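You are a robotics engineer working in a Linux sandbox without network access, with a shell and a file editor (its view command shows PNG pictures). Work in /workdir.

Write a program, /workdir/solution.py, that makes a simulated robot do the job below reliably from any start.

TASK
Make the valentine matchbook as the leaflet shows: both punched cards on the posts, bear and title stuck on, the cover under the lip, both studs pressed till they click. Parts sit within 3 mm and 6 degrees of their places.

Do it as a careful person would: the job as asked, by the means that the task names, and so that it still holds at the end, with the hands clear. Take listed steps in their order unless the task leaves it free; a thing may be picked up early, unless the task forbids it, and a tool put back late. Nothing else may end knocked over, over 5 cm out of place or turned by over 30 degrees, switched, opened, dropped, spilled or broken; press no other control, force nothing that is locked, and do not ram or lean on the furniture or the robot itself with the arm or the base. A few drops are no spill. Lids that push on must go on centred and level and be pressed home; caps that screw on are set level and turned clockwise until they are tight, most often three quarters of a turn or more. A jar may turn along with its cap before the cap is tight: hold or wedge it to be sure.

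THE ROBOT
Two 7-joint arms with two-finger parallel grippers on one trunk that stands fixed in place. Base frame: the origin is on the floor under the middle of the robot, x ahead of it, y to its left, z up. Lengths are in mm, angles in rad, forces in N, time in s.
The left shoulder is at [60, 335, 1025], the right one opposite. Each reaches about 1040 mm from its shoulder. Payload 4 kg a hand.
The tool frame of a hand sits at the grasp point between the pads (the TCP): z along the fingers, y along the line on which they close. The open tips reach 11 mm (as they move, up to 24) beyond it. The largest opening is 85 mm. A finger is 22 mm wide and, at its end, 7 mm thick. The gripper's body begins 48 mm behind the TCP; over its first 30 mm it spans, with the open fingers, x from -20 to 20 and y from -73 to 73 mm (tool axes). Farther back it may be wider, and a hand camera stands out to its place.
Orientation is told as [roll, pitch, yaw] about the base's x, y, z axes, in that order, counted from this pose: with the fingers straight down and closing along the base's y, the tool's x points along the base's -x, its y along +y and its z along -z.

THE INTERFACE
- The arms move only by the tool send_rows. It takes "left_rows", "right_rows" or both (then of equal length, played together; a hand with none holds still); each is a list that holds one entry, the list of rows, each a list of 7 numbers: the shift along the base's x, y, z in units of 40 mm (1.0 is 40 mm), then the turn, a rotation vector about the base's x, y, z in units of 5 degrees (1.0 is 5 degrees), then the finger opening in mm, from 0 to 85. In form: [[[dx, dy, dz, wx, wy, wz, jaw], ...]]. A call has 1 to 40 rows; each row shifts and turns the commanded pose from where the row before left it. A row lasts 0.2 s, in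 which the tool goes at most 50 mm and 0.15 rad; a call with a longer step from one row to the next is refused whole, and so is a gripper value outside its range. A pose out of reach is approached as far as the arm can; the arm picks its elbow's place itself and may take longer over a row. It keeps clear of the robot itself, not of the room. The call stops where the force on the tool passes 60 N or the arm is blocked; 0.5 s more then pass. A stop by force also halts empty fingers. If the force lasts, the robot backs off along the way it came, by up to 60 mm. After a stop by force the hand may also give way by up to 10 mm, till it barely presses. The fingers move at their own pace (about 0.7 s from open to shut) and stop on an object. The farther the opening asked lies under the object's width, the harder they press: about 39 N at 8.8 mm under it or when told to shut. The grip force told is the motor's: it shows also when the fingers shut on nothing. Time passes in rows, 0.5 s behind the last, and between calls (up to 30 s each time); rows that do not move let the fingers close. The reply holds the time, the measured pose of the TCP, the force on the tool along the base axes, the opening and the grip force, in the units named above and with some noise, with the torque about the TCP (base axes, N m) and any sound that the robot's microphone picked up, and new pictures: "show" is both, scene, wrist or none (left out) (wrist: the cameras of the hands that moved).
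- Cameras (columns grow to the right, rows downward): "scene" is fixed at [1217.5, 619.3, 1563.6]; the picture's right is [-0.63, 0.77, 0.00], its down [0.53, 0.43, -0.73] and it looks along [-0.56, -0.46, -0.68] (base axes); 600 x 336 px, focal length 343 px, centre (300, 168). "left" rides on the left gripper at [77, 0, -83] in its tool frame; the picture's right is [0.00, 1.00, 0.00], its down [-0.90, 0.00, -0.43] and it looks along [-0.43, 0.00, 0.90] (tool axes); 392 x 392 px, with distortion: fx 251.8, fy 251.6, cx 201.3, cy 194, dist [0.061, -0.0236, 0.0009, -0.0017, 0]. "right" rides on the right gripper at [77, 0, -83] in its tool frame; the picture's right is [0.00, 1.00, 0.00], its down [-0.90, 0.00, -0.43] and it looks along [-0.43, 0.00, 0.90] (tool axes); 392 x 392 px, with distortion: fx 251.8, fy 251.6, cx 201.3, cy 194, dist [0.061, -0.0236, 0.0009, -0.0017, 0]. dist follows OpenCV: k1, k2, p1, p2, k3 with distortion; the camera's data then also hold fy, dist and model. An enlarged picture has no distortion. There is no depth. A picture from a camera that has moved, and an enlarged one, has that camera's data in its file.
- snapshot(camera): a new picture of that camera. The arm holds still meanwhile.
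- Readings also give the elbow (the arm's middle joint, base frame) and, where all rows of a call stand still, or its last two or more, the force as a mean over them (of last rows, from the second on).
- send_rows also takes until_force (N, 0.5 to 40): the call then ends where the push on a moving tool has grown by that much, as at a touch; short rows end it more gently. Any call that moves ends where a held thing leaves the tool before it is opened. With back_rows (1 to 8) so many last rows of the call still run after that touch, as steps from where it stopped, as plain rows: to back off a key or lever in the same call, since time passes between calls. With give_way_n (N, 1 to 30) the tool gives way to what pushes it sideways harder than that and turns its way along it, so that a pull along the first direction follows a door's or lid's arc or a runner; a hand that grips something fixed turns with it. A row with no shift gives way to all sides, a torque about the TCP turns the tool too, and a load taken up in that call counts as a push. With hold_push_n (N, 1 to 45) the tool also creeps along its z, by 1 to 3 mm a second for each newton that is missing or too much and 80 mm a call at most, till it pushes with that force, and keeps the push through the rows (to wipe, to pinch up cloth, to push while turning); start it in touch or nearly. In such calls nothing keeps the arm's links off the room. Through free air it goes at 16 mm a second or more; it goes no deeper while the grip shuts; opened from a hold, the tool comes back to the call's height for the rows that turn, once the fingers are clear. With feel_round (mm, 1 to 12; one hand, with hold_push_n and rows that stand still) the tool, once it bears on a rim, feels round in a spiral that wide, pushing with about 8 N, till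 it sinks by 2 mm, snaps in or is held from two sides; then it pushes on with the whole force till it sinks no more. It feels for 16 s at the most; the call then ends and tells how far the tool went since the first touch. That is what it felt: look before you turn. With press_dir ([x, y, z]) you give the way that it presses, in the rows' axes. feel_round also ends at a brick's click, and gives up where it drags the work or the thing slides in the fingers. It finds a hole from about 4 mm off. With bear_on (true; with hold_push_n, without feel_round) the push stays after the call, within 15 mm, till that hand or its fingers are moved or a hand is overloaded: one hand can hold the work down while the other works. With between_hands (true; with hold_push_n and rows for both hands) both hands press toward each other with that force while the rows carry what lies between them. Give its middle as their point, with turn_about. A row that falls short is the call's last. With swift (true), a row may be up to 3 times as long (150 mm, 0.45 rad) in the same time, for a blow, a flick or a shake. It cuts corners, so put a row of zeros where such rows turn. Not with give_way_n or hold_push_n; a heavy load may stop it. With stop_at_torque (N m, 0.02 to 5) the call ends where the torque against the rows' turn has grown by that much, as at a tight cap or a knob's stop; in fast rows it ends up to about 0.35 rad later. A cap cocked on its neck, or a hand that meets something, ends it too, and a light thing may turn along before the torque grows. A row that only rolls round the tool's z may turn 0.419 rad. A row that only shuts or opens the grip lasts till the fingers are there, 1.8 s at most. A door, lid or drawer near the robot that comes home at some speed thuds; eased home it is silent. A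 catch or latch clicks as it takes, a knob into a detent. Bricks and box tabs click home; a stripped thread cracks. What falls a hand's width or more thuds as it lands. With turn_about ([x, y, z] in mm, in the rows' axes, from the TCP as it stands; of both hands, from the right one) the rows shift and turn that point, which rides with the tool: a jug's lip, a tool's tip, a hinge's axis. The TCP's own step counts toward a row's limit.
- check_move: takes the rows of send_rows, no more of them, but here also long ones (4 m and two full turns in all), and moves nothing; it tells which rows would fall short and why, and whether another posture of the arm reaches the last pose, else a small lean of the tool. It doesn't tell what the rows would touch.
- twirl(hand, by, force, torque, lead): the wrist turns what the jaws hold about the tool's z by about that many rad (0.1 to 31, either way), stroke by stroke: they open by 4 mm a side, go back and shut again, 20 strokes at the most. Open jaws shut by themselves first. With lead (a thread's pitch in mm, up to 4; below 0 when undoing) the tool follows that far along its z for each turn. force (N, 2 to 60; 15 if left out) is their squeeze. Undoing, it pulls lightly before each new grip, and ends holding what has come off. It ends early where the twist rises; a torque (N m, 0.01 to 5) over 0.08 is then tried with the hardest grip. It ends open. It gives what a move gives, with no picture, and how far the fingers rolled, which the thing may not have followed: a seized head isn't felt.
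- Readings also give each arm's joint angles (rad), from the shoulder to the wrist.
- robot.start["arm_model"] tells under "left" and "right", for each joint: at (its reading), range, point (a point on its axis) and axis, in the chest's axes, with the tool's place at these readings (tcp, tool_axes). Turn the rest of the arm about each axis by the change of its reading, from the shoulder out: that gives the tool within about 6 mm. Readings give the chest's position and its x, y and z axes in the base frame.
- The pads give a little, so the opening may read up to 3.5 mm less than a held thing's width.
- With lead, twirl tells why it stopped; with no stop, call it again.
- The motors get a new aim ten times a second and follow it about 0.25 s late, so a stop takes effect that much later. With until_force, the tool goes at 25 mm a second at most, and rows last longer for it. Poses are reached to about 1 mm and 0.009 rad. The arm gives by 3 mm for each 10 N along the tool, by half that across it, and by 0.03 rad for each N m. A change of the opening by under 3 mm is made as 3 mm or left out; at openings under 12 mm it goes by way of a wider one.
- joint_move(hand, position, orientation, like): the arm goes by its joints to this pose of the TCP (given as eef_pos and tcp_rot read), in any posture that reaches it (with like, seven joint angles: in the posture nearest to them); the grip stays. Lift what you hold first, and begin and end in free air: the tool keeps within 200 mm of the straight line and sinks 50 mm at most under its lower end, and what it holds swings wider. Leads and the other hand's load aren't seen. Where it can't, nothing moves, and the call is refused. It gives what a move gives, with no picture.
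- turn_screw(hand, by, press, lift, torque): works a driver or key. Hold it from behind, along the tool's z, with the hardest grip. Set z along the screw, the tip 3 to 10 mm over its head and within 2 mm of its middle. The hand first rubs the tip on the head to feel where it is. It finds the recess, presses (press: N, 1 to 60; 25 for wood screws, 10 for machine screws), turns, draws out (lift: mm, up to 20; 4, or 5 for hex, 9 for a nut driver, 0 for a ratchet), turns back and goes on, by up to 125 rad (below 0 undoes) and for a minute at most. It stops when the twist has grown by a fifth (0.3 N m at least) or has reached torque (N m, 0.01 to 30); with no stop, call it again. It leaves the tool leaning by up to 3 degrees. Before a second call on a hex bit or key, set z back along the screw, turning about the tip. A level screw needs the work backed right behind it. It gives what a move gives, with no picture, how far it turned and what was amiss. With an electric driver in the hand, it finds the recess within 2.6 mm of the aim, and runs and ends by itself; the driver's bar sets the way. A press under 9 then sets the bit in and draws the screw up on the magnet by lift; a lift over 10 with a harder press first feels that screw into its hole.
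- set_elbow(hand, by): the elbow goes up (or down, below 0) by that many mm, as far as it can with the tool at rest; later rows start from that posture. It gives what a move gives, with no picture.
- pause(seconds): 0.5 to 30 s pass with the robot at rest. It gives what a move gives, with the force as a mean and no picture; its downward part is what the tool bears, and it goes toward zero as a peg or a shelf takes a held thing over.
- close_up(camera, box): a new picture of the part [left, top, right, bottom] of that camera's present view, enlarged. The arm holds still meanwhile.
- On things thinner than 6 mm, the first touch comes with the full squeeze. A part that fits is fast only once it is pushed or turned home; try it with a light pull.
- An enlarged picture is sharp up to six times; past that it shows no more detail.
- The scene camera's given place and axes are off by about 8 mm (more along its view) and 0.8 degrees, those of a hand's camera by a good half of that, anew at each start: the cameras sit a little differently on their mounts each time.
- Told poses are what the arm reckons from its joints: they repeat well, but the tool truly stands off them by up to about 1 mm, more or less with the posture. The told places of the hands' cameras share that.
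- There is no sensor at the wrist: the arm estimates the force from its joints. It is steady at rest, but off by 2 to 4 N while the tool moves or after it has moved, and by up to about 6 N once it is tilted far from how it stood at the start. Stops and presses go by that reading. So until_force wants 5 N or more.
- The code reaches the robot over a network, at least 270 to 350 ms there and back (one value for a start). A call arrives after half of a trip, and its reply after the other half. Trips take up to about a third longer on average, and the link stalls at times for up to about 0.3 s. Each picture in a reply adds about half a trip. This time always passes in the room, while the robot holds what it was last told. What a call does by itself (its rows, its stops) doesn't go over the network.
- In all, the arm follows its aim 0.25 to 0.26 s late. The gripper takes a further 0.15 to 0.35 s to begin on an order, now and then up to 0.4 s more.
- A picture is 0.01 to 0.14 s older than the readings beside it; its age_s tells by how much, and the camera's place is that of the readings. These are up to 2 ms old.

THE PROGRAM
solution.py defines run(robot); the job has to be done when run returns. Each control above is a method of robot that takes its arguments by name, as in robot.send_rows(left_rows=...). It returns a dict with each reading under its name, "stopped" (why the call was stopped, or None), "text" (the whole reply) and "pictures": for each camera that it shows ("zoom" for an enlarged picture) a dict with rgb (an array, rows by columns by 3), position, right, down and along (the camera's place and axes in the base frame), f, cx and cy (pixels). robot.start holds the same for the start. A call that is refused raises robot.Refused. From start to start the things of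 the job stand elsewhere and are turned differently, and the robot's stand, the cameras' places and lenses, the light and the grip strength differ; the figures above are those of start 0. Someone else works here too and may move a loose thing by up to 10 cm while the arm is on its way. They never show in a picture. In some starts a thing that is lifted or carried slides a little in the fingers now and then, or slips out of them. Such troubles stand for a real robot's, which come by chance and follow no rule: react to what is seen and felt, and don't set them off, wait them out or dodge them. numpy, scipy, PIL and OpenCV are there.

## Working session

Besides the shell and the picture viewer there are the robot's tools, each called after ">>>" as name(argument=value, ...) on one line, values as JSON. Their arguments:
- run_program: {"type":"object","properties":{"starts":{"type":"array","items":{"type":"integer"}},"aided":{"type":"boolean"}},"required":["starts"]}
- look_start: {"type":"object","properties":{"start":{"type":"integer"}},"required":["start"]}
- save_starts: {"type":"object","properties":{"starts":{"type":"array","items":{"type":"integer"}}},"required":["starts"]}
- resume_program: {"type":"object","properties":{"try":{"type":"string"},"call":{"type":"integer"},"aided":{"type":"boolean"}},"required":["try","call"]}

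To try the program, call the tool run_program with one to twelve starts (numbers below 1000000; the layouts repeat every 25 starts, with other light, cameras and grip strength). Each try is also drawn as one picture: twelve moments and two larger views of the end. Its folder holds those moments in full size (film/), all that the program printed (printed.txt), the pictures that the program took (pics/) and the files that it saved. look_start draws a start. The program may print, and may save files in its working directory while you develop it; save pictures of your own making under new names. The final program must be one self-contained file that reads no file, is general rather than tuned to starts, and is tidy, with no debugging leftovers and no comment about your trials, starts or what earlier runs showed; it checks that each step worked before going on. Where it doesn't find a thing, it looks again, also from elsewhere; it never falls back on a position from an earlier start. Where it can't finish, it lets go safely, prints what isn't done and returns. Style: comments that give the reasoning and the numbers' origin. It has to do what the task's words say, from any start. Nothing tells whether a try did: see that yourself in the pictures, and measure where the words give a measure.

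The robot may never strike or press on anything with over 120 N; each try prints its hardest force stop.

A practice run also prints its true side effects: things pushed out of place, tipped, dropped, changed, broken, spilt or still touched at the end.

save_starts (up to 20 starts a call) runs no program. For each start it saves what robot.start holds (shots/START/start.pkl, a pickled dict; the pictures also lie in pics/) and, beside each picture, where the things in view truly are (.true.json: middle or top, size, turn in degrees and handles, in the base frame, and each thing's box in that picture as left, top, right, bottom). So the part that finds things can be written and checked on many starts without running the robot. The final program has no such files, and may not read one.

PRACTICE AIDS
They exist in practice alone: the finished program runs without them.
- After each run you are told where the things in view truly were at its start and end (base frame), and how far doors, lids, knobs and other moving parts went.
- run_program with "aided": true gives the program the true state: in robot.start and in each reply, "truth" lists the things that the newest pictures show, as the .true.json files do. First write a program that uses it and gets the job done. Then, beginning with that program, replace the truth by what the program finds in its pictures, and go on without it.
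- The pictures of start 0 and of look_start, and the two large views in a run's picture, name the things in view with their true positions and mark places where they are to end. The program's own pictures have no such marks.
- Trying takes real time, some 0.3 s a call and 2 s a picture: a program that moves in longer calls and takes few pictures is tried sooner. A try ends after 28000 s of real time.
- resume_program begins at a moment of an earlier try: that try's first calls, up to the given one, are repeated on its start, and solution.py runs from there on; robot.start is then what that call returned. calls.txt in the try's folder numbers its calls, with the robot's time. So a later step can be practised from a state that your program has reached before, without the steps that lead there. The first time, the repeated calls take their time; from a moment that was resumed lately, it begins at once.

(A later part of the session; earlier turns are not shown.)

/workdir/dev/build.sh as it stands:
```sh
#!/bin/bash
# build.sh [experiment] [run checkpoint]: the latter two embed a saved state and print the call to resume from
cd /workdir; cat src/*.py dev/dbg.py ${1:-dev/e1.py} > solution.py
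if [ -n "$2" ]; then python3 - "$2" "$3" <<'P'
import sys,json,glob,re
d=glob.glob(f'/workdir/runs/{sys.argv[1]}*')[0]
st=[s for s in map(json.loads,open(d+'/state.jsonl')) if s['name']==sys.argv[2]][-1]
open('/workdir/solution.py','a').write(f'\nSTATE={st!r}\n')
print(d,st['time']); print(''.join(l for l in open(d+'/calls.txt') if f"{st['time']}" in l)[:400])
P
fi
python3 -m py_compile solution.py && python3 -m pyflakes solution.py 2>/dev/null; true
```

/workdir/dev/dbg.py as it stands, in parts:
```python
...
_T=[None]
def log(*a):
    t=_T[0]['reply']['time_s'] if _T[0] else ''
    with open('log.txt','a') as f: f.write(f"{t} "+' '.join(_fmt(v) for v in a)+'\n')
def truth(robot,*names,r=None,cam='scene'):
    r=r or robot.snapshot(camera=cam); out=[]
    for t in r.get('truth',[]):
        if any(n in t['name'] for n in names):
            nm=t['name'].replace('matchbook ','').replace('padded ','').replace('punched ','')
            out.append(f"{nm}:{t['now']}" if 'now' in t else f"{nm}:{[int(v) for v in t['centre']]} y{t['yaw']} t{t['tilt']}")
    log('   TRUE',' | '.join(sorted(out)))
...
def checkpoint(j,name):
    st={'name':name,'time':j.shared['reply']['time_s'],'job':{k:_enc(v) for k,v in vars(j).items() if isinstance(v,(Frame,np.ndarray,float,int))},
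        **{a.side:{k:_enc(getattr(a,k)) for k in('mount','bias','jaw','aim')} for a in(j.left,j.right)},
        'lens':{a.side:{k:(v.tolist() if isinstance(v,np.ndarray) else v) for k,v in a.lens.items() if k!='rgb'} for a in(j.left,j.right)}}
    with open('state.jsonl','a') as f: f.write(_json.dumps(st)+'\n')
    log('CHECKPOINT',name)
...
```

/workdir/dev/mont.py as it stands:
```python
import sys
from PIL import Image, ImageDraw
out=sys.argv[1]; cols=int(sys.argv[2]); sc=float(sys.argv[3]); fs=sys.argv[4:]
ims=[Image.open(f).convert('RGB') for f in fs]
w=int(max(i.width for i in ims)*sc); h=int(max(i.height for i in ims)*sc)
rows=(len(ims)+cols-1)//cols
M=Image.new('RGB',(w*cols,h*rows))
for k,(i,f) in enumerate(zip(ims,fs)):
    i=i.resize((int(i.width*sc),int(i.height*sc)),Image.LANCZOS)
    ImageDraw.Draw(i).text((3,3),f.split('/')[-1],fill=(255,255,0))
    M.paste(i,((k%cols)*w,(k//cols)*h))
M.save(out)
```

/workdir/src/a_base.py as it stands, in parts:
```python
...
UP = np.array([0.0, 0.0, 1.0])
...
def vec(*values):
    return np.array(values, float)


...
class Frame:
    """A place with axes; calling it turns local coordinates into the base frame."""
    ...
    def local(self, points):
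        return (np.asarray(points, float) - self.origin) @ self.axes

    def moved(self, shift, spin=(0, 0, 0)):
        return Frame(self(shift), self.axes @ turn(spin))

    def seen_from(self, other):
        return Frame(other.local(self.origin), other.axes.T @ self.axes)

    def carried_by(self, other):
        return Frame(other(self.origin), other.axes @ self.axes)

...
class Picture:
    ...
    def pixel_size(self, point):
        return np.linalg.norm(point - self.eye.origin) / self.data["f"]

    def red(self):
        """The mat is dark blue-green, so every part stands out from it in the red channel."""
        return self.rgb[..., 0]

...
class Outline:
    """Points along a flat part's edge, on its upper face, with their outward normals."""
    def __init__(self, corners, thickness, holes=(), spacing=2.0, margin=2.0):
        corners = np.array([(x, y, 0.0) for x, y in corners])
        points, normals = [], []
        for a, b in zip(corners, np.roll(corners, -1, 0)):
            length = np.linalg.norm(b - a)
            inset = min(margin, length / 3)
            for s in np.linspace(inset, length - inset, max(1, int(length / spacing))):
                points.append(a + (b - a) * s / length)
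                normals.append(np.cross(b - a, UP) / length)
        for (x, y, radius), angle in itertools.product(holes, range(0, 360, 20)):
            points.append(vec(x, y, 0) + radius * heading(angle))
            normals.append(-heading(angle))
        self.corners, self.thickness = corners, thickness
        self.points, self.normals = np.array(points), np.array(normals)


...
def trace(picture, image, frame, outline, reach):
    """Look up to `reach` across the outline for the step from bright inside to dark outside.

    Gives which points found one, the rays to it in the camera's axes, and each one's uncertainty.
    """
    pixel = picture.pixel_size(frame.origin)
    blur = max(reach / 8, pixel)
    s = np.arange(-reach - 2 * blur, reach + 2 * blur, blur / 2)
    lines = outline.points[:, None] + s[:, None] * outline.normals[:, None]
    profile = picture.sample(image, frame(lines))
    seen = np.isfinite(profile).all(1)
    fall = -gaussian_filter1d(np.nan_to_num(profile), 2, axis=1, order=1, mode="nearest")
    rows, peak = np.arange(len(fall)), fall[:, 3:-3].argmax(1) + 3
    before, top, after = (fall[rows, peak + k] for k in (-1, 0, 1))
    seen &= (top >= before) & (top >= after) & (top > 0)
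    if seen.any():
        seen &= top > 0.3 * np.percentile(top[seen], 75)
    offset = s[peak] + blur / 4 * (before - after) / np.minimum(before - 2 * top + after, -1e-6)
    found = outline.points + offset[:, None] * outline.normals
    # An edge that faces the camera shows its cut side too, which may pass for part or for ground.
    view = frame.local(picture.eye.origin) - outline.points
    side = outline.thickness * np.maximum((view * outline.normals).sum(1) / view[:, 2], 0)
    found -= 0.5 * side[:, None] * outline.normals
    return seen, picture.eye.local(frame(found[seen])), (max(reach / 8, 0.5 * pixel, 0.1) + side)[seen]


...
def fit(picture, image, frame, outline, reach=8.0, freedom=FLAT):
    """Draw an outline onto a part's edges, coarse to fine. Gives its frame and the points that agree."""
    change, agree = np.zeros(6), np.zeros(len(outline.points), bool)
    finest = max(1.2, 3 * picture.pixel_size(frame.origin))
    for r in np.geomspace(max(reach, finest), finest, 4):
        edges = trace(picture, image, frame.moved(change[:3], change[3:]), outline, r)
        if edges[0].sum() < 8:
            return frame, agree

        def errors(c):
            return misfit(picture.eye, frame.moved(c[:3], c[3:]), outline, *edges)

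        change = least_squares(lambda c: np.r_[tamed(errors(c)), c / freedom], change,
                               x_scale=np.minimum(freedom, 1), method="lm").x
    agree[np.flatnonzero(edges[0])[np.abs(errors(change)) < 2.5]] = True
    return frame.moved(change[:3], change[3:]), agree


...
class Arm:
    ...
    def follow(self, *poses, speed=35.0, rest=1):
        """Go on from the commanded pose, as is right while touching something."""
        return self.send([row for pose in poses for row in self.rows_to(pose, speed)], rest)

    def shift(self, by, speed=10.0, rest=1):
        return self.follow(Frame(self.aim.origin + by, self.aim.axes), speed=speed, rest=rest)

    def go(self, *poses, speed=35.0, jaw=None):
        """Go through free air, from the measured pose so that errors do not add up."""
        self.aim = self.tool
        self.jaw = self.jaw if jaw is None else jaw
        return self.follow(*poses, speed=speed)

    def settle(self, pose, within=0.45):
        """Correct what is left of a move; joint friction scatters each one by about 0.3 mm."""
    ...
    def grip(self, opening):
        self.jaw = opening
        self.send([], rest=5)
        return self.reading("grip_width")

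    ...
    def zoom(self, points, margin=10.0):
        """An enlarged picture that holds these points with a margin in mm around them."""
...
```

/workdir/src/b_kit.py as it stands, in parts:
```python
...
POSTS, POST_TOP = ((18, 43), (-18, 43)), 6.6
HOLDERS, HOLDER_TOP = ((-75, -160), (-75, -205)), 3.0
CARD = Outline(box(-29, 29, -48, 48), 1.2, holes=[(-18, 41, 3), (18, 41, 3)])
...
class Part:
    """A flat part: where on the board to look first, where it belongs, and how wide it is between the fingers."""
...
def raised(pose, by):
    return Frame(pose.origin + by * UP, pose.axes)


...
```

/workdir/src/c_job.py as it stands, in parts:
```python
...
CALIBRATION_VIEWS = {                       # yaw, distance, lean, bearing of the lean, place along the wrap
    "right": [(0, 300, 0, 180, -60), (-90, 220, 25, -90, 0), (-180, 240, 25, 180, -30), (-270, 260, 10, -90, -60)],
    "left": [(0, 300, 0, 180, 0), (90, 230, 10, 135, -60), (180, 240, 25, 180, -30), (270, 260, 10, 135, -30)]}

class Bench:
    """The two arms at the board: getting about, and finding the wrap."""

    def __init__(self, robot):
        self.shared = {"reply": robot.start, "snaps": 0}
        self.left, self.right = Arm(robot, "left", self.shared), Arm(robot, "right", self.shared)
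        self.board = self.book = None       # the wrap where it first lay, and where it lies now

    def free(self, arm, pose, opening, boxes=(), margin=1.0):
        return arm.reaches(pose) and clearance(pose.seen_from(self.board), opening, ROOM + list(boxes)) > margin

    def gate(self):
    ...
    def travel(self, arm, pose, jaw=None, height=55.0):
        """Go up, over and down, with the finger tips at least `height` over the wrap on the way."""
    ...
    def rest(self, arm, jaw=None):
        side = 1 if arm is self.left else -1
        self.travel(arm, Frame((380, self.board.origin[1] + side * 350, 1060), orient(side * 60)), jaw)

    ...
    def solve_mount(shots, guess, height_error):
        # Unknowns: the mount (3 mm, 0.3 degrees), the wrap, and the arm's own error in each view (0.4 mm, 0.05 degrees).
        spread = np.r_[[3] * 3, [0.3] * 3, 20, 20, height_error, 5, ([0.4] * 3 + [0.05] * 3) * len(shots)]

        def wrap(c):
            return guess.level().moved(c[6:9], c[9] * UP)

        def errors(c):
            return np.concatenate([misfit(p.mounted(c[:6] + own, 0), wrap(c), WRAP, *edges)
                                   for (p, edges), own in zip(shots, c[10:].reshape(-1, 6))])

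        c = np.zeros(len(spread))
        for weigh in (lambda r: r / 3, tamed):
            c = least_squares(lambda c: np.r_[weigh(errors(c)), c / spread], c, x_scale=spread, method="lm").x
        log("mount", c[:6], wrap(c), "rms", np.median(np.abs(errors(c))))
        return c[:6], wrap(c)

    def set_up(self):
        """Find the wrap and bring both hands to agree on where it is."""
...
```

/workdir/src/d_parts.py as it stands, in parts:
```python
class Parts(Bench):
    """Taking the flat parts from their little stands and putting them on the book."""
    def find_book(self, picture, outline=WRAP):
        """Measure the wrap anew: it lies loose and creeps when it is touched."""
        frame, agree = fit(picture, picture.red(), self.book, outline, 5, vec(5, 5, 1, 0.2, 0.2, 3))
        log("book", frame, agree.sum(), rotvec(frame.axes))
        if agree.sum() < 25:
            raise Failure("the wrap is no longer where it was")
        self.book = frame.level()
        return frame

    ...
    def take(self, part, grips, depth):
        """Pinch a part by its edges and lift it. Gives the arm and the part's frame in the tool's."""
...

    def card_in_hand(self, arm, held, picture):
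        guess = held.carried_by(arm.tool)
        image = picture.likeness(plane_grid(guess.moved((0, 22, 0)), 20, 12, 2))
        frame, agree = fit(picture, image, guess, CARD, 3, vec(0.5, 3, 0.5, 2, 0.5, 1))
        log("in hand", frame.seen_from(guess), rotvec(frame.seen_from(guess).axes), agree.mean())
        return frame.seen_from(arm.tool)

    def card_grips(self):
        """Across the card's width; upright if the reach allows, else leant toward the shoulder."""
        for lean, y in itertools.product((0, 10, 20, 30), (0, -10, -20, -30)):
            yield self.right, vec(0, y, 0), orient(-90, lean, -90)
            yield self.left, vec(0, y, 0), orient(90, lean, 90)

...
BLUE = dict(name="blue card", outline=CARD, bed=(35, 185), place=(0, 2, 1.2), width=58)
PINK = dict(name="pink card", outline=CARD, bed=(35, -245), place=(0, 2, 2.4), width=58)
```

```bash
cd /workdir; for s in 0 14 16; do echo == $s; grep -v '^[0-9.]* view' runs/027_start$s/log.txt | cut -c1-170; done; python3 dev/mont.py /tmp/a.png 5 1.0 $(ls runs/027_start16/pics/*zoom.png | tail -10) $(ls runs/027_start14/pics/*zoom.png | tail -10)
```

```text
== 0
3.9 wrap coarse <[640.97, -28.44, 769.0] y-0.37 t0.0> 0.93 1.00
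21.9 mount [-1.55, 0.98, -0.26, 0.07, 0.08, -0.1] <[641.13, -29.44, 768.56] y-0.17 t0.0> rms 0.17
38.1 felt <[641.13, -29.44, 768.56] y-0.17 t0.0> 768.72 [-3.2, -2.0, 8.3]
39.5 mount [-1.54, 1.02, -0.41, 0.07, 0.08, -0.1] <[641.11, -29.46, 768.72] y-0.17 t0.0> rms 0.17
60.9 mount [4.35, 2.85, 8.45, 0.02, 0.09, 0.0] <[638.76, -30.34, 771.17] y-0.15 t0.0> rms 0.12
79.4 felt <[638.76, -30.34, 771.17] y-0.15 t0.0> 768.87 [-1.1, 2.7, 7.1]
80.9 mount [4.35, 2.08, 10.61, 0.02, 0.1, -0.01] <[639.14, -30.5, 768.88] y-0.13 t0.0> rms 0.12
86.2 CHECKPOINT setup
86.2    TRUE wrap foot fold:0.0 | wrap front cover:-0.0 | wrap lip:0.0 | wrap spine:-0.0 | wrap:[640, -30, 768] y-180.0 t0
90.7 locate blue card <[34.37, 185.57, 1.42] y-1.98 t0.1> 0.79 1.00
96.8 gripped left 58.00 18.10 <[-0.12, 0.06, 0.27] y0.07 t0.3>
98.6 in hand <[-1.03, -0.12, 0.54] y-0.28 t1.0> [0.14, 1.0, -0.28] 0.81
102.1 book <[640.43, -28.79, 767.99] y-0.06 t0.0> 58 [0.05, 0.01, -0.06]
102.1 in hand <[-1.17, -0.18, -0.96] y-0.15 t2.3> [1.92, 1.22, -0.17] 0.47
107.9 above <[0.23, 0.22, -0.09] y0.24 t0.2> -0.20
110.2 down <[0.25, -0.3, -0.68] y0.24 t0.3> 2.30
110.2 book <[640.78, -28.86, 767.75] y-0.03 t0.1> 56 [0.07, -0.1, -0.03]
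110.2 in hand <[0.46, -0.14, -0.18] y0.09 t0.0> [0.03, 0.02, 0.09] 0.59
114.7 book <[640.3, -29.03, 768.02] y-0.19 t0.1> 111 [0.08, -0.05, -0.19]
114.7 in hand <[0.66, 0.04, 0.11] y0.98 t0.1> [-0.0, -0.08, 0.98] 0.95
114.7    TRUE blue card:[640, -28, 770] y-179.0 t0 | pink card:[675, -275, 771] y-178.0 t0
120.0 CHECKPOINT blue
123.6 locate pink card <[35.59, -244.57, 1.47] y2.00 t0.1> 0.83 1.00
130.8 gripped right 58.00 17.50 <[0.13, 0.33, -0.04] y0.12 t0.1>
132.7 in hand <[1.28, -0.53, -0.39] y-0.39 t0.7> [0.0, -0.66, -0.39] 0.84
140.3 book <[639.87, -28.9, 767.88] y-0.16 t0.1> 65 [-0.11, 0.01, -0.16]
140.3 in hand <[1.39, -0.19, -0.49] y-0.47 t0.8> [0.56, -0.6, -0.47] 0.46
147.3 above <[0.01, 0.1, -0.72] y-0.31 t0.4> 4.10
149.3 down <[0.02, 0.21, -0.12] y0.20 t0.4> 4.30
149.3 book <[639.82, -28.97, 767.81] y-0.22 t0.1> 69 [0.06, 0.0, -0.22]
149.3 in hand <[0.1, 0.16, -0.92] y0.05 t2.0> [2.02, -0.18, 0.05] 0.57
153.9 book <[640.36, -28.88, 767.88] y-0.19 t0.0> 113 [0.01, 0.0, -0.19]
153.9 in hand <[-0.31, -0.1, 0.03] y0.10 t0.1> [-0.11, -0.05, 0.1] 0.77
153.9    TRUE blue card:[640, -27, 770] y-179.0 t0 | pink card:[639, -28, 771] y-180.0 t0
159.0 CHECKPOINT pink
== 14
4.2 wrap coarse <[687.92, -133.95, 769.0] y0.01 t0.0> 0.94 1.00
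23.2 mount [1.79, 1.89, 3.95, -0.18, 0.01, 0.07] <[691.14, -131.88, 769.78] y-0.14 t0.0> rms 0.16
41.3 felt <[691.14, -131.88, 769.78] y-0.14 t0.0> 768.73 [-0.4, 1.6, 8.8]
42.7 mount [1.77, 1.61, 4.95, -0.19, 0.02, 0.07] <[691.25, -131.71, 768.74] y-0.14 t0.0> rms 0.15
64.6 mount [-1.81, 4.9, 8.65, 0.21, 0.0, 0.12] <[687.59, -129.89, 773.24] y-0.19 t0.0> rms 0.13
85.3 felt <[687.59, -129.89, 773.24] y-0.19 t0.0> 768.49 [-3.0, 1.3, 8.7]
86.8 mount [-1.69, 3.3, 13.22, 0.24, -0.01, 0.19] <[688.83, -130.4, 768.51] y-0.26 t0.0> rms 0.14
92.4 CHECKPOINT setup
92.4    TRUE wrap foot fold:0.0 | wrap front cover:-0.0 | wrap lip:0.0 | wrap spine:-0.0 | wrap:[690, -130, 768] y180.0 t0
97.7 locate blue card <[34.69, 185.98, 1.78] y-2.00 t0.1> 0.84 1.00
105.4 gripped right 58.10 17.90 <[0.02, 0.29, -0.14] y0.05 t0.3>
107.2 in hand <[0.74, 0.55, 0.15] y0.73 t1.0> [0.0, -0.96, 0.73] 0.94
110.6 book <[691.03, -131.58, 767.91] y-0.10 t0.1> 77 [-0.05, -0.03, -0.1]
110.6 in hand <[0.73, 0.69, -0.22] y0.77 t0.3> [-0.07, -0.34, 0.77] 0.51
114.3 above <[-0.19, -0.2, 0.14] y0.06 t0.3> 0.10
116.5 down <[0.24, -0.11, -0.76] y0.27 t0.1> 1.60
116.5 book <[690.79, -131.67, 768.02] y-0.12 t0.1> 77 [-0.03, -0.04, -0.12]
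116.5 in hand <[-0.12, 0.19, 0.41] y0.09 t0.4> [0.4, -0.11, 0.09] 0.50
121.2 book <[690.97, -131.28, 768.15] y-0.11 t0.0> 112 [-0.04, -0.03, -0.11]
121.2 in hand <[0.04, -0.14, -0.18] y-0.29 t0.3> [0.19, 0.16, -0.29] 0.91
121.2    TRUE blue card:[690, -129, 770] y180.0 t0 | pink card:[725, -375, 771] y-178.0 t0
121.2 CHECKPOINT blue
125.3 locate pink card <[35.05, -244.37, 1.71] y2.03 t0.1> 0.83 1.00
132.4 gripped right 58.10 18.60 <[-0.24, 0.22, 0.12] y-0.11 t0.1>
134.3 in hand <[0.82, -0.12, 0.12] y-0.03 t1.3> [-0.34, -1.24, -0.04] 0.72
138.3 book <[691.15, -131.76, 767.96] y-0.08 t0.0> 64 [0.03, -0.01, -0.08]
138.3 in hand <[0.31, 1.18, 1.86] y-0.34 t2.1> [2.13, 0.19, -0.34] 0.48
143.2 above <[-0.04, 0.18, -0.21] y-0.19 t0.2> 5.00
145.3 down <[-0.32, 0.39, -2.5] y-0.31 t0.2> 9.30
145.3 book <[689.3, -132.39, 764.57] y0.03 t0.1> 61 [0.07, -0.01, 0.03]
145.3 in hand <[0.52, -1.22, -2.05] y0.33 t3.8> [3.68, -0.92, 0.36] 0.56
150.4 book <[690.62, -132.34, 768.37] y0.02 t0.0> 111 [-0.01, 0.0, 0.02]
150.4 in hand <[1.12, -1.03, 1.6] y0.82 t4.5> [4.5, -0.57, 0.84] 0.58
150.4    TRUE blue card:[689, -130, 770] y180.0 t0 | pink card:[690, -131, 774] y-179.0 t4
156.0 CHECKPOINT pink
== 16
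3.7 wrap coarse <[591.51, -28.23, 769.0] y0.21 t0.0> 0.94 1.00
21.7 mount [-3.63, -0.13, -2.75, 0.05, -0.1, 0.17] <[589.68, -32.04, 769.08] y-0.05 t0.0> rms 0.22
37.8 felt <[589.68, -32.04, 769.08] y-0.05 t0.0> 768.93 [-1.1, -0.1, 5.8]
39.2 mount [-3.63, -0.17, -2.6, 0.05, -0.1, 0.17] <[589.7, -32.01, 768.93] y-0.05 t0.0> rms 0.22
60.1 mount [0.78, -3.18, 2.14, 0.03, -0.07, -0.03] <[590.25, -31.41, 770.04] y-0.52 t0.0> rms 0.16
76.8 felt <[590.25, -31.41, 770.04] y-0.52 t0.0> 768.69 [-0.2, 0.1, 7.5]
78.2 mount [0.78, -3.63, 3.4, 0.03, -0.07, -0.03] <[590.47, -31.5, 768.7] y-0.52 t0.0> rms 0.16
83.7 CHECKPOINT setup
83.7    TRUE wrap foot fold:0.0 | wrap front cover:-0.0 | wrap lip:0.0 | wrap spine:-0.0 | wrap:[590, -30, 768] y180.0 t0
87.9 locate blue card <[34.87, 185.53, 0.91] y-2.47 t0.0> 0.74 1.00
93.7 gripped left 58.10 18.50 <[0.39, -0.2, -0.03] y0.16 t0.2>
95.5 in hand <[1.18, -0.95, 0.86] y-0.55 t0.5> [-0.18, -0.46, -0.55] 0.73
100.2 book <[589.68, -34.44, 769.37] y-0.60 t0.2> 52 [0.14, -0.13, -0.6]
100.2 in hand <[0.98, -0.94, -0.81] y-0.33 t2.2> [1.64, -1.44, -0.31] 0.54
107.2 above <[-0.1, 0.01, -0.17] y-0.09 t0.3> -0.60
109.4 down <[0.44, -0.15, -1.56] y-0.22 t0.3> 3.40
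109.4 book <[589.3, -31.46, 767.72] y-0.53 t0.2> 58 [0.16, 0.03, -0.53]
109.4 in hand <[0.13, -0.32, -0.08] y-0.36 t1.2> [1.21, 0.17, -0.36] 0.48
114.0 book <[589.45, -31.17, 767.74] y-0.57 t0.2> 110 [0.17, -0.07, -0.57]
114.0 in hand <[0.79, -3.17, 3.65] y-0.00 t4.5> [4.54, -0.08, -0.0] 0.79
114.0    TRUE blue card:[591, -31, 773] y180.0 t4 | pink card:[625, -275, 771] y-178.0 t0
119.1 CHECKPOINT blue
122.6 locate pink card <[35.15, -244.18, 1.61] y2.00 t0.2> 0.77 1.00
129.5 gripped right 58.10 18.20 <[0.42, -0.01, -0.2] y-0.05 t0.2>
131.3 in hand <[-0.8, 0.08, -0.08] y0.00 t0.9> [-0.25, 0.9, 0.0] 0.85
136.5 book <[588.52, -31.05, 764.39] y-0.17 t0.1> 64 [0.11, 0.0, -0.17]
136.5 in hand <[-1.51, 0.97, 1.33] y0.07 t3.0> [2.97, 0.66, 0.05] 0.49
145.0 above <[0.14, 1.24, -0.15] y-0.17 t0.2> 17.50
147.0 down <[-0.04, 0.78, -3.85] y-0.17 t0.3> 23.90
147.0 book <[588.37, -30.82, 763.83] y0.10 t0.2> 54 [0.17, -0.0, 0.1]
147.0 in hand <[0.74, -1.19, -0.22] y0.01 t5.1> [5.06, -0.15, 0.02] 0.51
152.4 book <[585.26, -31.86, 768.52] y0.25 t0.1> 97 [-0.14, -0.02, 0.25]
152.4 in hand <[0.03, -1.47, 2.68] y0.28 t5.1> [5.06, -0.43, 0.3] 0.53
152.4    TRUE blue card:[586, -31, 773] y-180.0 t4 | pink card:[586, -30, 774] y-180.0 t4
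157.6 CHECKPOINT pink
```

View /tmp/a.png

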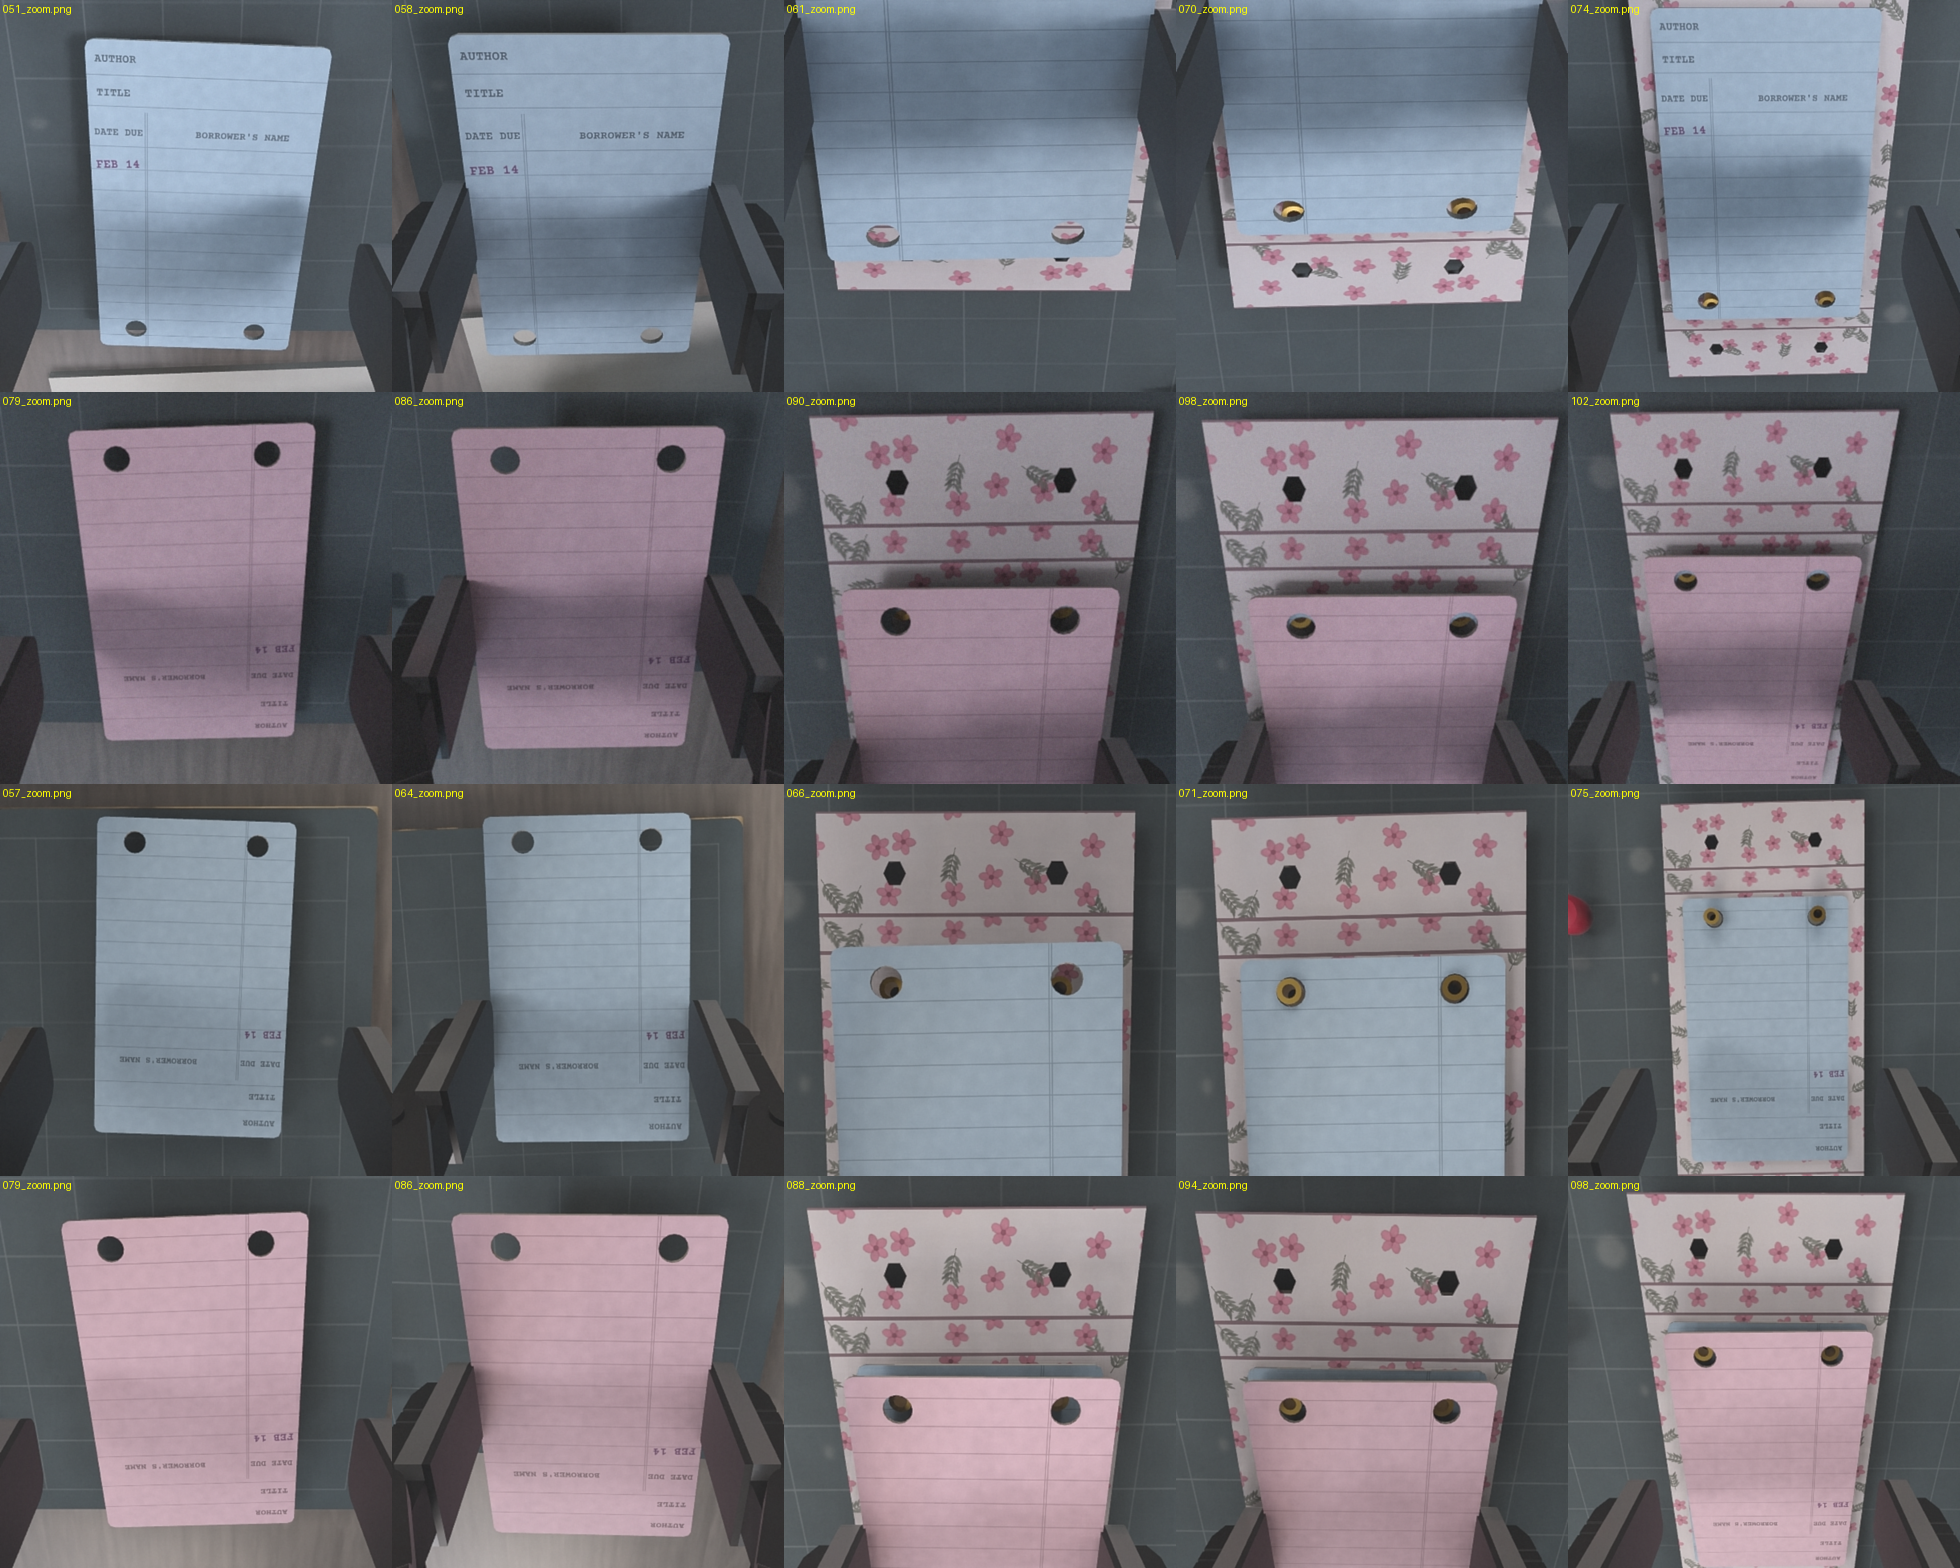

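```bash
cd /workdir; python3 - <<'E'
s=open('src/c_job.py').read()
a=s.index('    "right": [(0, 300'); b=s.index('\n\n\nclass Bench')
s=s[:a]+'''    "right": [(0, 280, 0, 180, -60), (-270, 230, 10, -90, -60), (-180, 200, 25, 180, -30), (-90, 140, 20, -90, 30)],
    "left": [(0, 280, 0, 180, 0), (270, 230, 10, 135, -30), (180, 200, 25, 180, -30), (90, 140, 15, 135, 20)]}'''+s[b:]
s=s.replace("# Unknowns: the mount (3 mm, 0.3 degrees), the wrap, and the arm's own error in each view (0.4 mm, 0.05 degrees).",
"# Unknowns and their spreads: the mount, the wrap's place and yaw, and the arm's own error in each view.")
s=s.replace("np.r_[[3] * 3, [0.3] * 3, 20","np.r_[4, 4, 10, [0.3] * 3, 20")
open('src/c_job.py','w').write(s)
s=open('src/a_base.py').read()
s=s.replace("corners = np.array([(x, y, 0.0) for x, y in corners])","corners = np.array([(x, y, 0.0) for x, y in corners]).reshape(-1, 3)")
s=s.replace("finest = max(1.2, 3 * picture.pixel_size(frame.origin))","finest = max(min(reach, 1.2), 3 * picture.pixel_size(frame.origin))")
s=s.replace("    pixel = picture.pixel_size(frame.origin)\n","    pixel = picture.pixel_size(frame.origin)\n")
open('src/a_base.py','w').write(s)
s=open('src/b_kit.py').read()
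s=s.replace("HOLDERS, HOLDER_TOP","SOCKETS = Outline([], 0.0, holes=[(18, 0, 1.3), (-18, 0, 1.3)])\nHOLDERS, HOLDER_TOP")
open('src/b_kit.py','w').write(s)
s=open('src/d_parts.py').read()
s=s.replace('''        frame, agree = fit(picture, picture.red(), self.book, outline, 5, vec(5, 5, 1, 0.2, 0.2, 3))''','''        frame, agree = fit(picture, picture.red(), self.book, outline, 3, vec(5, 5, 0.3, 0.05, 0.05, 3))''')
s=s.replace('''    def card_in_hand(self, arm, held, picture):''','''    def card_in_hand(self, arm, held, picture, freedom=vec(1, 3, 1, 2, 1, 1)):''').replace("CARD, 3, vec(0.5, 3, 0.5, 2, 0.5, 1))","CARD, 2, freedom)")
open('src/d_parts.py','w').write(s)
E
cat > dev/e1.py <<'E'
def trial(j,part,misses):
    arm,held=j.take(part,j.card_grips(),3.8)
    def pose(z,dx=0,dy=0):
        card=j.book.moved((dx,43+dy,z),(-4.5,0,0)).moved((0,-41,0))
        return Frame((0,0,0)).seen_from(held).carried_by(card)
    j.travel(arm,pose(45))
    held=j.card_in_hand(arm,held,arm.zoom(held.carried_by(arm.tool)(CARD.corners)))
    for m in misses:
        arm.go(pose(14,0,-14),speed=10); arm.go(pose(9.5,0,-14),speed=3)
        p=arm.zoom(j.book([(-35,82,0),(35,82,0),(-30,15,9),(30,15,9)]),margin=5)
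        j.find_book(p)
        g=j.book.moved((0,43,POST_TOP)); f,ag=fit(p,p.red(),g,SOCKETS,0.9,vec(2,2,0.01,0.01,0.01,2))
        log('sockets',f.seen_from(g),ag.mean())
        held=j.card_in_hand(arm,held,p,vec(2,3,0.05,0.05,0.5,1))
        arm.go(pose(10.5,*m),speed=5); arm.go(pose(8.8,*m),speed=1); arm.settle(pose(8.8,*m),0.3)
        f0=arm.support; e0=j.book.local(held.carried_by(arm.tool)(0,41,0))
        arm.follow(raised(arm.aim,-2),speed=1); e1=j.book.local(held.carried_by(arm.tool)(0,41,0)); f1=arm.support
        arm.follow(raised(arm.aim,-2.5),speed=1); e2=j.book.local(held.carried_by(arm.tool)(0,41,0)); f2=arm.support
        log('TRIAL',m,e0-(0,43,0),e1-(0,43,0),e2-(0,43,0),f1-f0,f2-f0)
        p=arm.zoom(j.book([(-35,82,0),(35,82,0),(-30,15,9),(30,15,9)]),margin=5)
        j.card_in_hand(arm,held,p,vec(2,0.1,0.05,5,0.5,1))
        if m is not misses[-1]: arm.shift(8*UP,speed=2)
    arm.go(pose(part.place[2]+1),speed=1); log('low',arm.support-f0)
    arm.grip(65); arm.shift(25*UP,speed=8)
    p=arm.zoom(j.book([(-35,82,0),(35,82,0),(-30,-46,0),(30,-46,0)]),margin=6); j.find_book(p)
    j.card_in_hand(arm,j.book.moved(part.place).seen_from(arm.tool),p,vec(2,3,3,5,1,2))
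    return arm
def run(robot):
    j=Parts(robot); _T[0]=j.shared
    j.set_up(); checkpoint(j,'setup')
    M=lambda:[[0,0],[0,0.6],[0,-0.6],[0.6,0],[-0.6,0],[0,0]]
    arm=trial(j,Part(**BLUE),M()); truth(robot,'punched',cam=arm.side)
    if arm is j.left: j.rest(arm)
    arm=trial(j,Part(**PINK),[[0,0],[0,0]]); truth(robot,'punched',cam=arm.side)
    j.rest(arm); checkpoint(j,'pink')
E
dev/build.sh
```

```text
(no output)
```

>>> run_program(starts=[14,16], aided=true)

```text
start 14: the program ran to its end; ended at 269 s after 158 calls; force stops 0; side effects: none; picture: runs/028_start14/film.png
truly, at the start (base frame, mm): blue punched card middle [725.0, 55.0, 771.0], turned 178.0 degrees; pink punched card middle [725.0, -375.0, 771.0], turned -178.0 degrees; padded bear sticker middle [630.0, 38.0, 771.0], turned 180.0 degrees; padded title sticker middle [630.0, -395.0, 771.0], turned 180.0 degrees; red press stud middle [797.0, -336.0, 758.0], turned -55.0 degrees; red press stud middle [620.0, -85.0, 766.0], turned 143.0 degrees; matchbook wrap front cover middle [690.0, -233.0, 768.0], turned to -0.0 degrees (shut 90.0, open 0.0); matchbook wrap spine middle [690.0, -186.0, 768.0], turned to -0.0 degrees (shut 90.0, open 0.0); grey project board middle [685.0, -160.0, 760.0], turned -90.0 degrees; matchbook wrap middle [690.0, -130.0, 768.0], turned 180.0 degrees; matchbook wrap foot fold middle [690.0, -74.0, 768.0], turned to 0.0 degrees (shut 90.0, open 0.0); matchbook wrap lip middle [690.0, -59.0, 768.0], turned to 0.0 degrees (shut 90.0, open 0.0); matchbook leaflet middle [686.0, 386.0, 883.0], turned -88.0 degrees
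truly, at the end (base frame, mm): blue punched card middle [690.0, -126.0, 770.0], turned -180.0 degrees; pink punched card middle [690.0, -127.0, 771.0], turned 180.0 degrees; padded bear sticker middle [630.0, 38.0, 771.0], turned 180.0 degrees; padded title sticker middle [630.0, -395.0, 771.0], turned 180.0 degrees; red press stud middle [620.0, -85.0, 766.0], turned 143.0 degrees; matchbook leaflet middle [686.0, 386.0, 883.0], turned -88.0 degrees
truly, parts that move: matchbook wrap front cover turns from 90 (shut) to 0 (open) degrees: -0 at the start, -0 to -0 on the way, -0 at the end; matchbook wrap spine turns from 90 (shut) to 0 (open) degrees: -0 at the start, -0 to 0.1 on the way, 0.1 at the end; matchbook wrap foot fold turns from 90 (shut) to 0 (open) degrees: 0 at the start, 0 to 0.9 on the way, 0.9 at the end; matchbook wrap lip turns from 90 (shut) to 0 (open) degrees: 0 at the start, 0 to 0 on the way, 0 at the end

start 16: the program ran to its end; ended at 280 s after 170 calls; force stops 0; side effects: none; picture: runs/028_start16/film.png
truly, at the start (base frame, mm): blue punched card middle [625.0, 155.0, 771.0], turned 178.0 degrees; pink punched card middle [625.0, -275.0, 771.0], turned -178.0 degrees; padded bear sticker middle [530.0, 138.0, 771.0], turned 180.0 degrees; padded title sticker middle [530.0, -295.0, 771.0], turned 180.0 degrees; red press stud middle [562.0, -198.0, 766.0], turned -81.0 degrees; red press stud middle [476.0, -76.0, 758.0], turned 137.0 degrees; matchbook wrap front cover middle [590.0, -133.0, 768.0], turned to -0.0 degrees (shut 90.0, open 0.0); matchbook leaflet middle [573.0, 442.0, 883.0], turned -87.0 degrees; matchbook wrap spine middle [590.0, -86.0, 768.0], turned to -0.0 degrees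 (shut 90.0, open 0.0); grey project board middle [585.0, -60.0, 760.0], turned -90.0 degrees; matchbook wrap middle [590.0, -30.0, 768.0], turned 180.0 degrees; matchbook wrap foot fold middle [590.0, 26.0, 768.0], turned to 0.0 degrees (shut 90.0, open 0.0); matchbook wrap lip middle [590.0, 41.0, 768.0], turned to 0.0 degrees (shut 90.0, open 0.0); floral card scrap middle [786.0, -204.0, 756.0], turned -92.0 degrees; word sticker middle [746.0, -455.0, 751.0], turned -90.0 degrees
truly, at the end (base frame, mm): blue punched card middle [589.0, -29.0, 770.0], turned 180.0 degrees; pink punched card middle [589.0, -28.0, 771.0], turned 180.0 degrees; padded bear sticker middle [530.0, 138.0, 771.0], turned 180.0 degrees; padded title sticker middle [530.0, -295.0, 771.0], turned 180.0 degrees; red press stud middle [562.0, -198.0, 766.0], turned -81.0 degrees; red press stud middle [476.0, -76.0, 758.0], turned 137.0 degrees; matchbook leaflet middle [573.0, 442.0, 883.0], turned -87.0 degrees; matchbook wrap front cover middle [590.0, -134.0, 769.0], turned to -0.1 degrees (shut 90.0, open 0.0)
truly, parts that move: matchbook wrap front cover turns from 90 (shut) to 0 (open) degrees: -0 at the start, -0.1 to -0 on the way, -0.1 at the end; matchbook wrap spine turns from 90 (shut) to 0 (open) degrees: -0 at the start, -0 to 0.3 on the way, 0.1 at the end; matchbook wrap foot fold turns from 90 (shut) to 0 (open) degrees: 0 at the start, 0 to 1.1 on the way, 1.1 at the end; matchbook wrap lip turns from 90 (shut) to 0 (open) degrees: 0 at the start, 0 to 0 on the way, -0 at the end
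```

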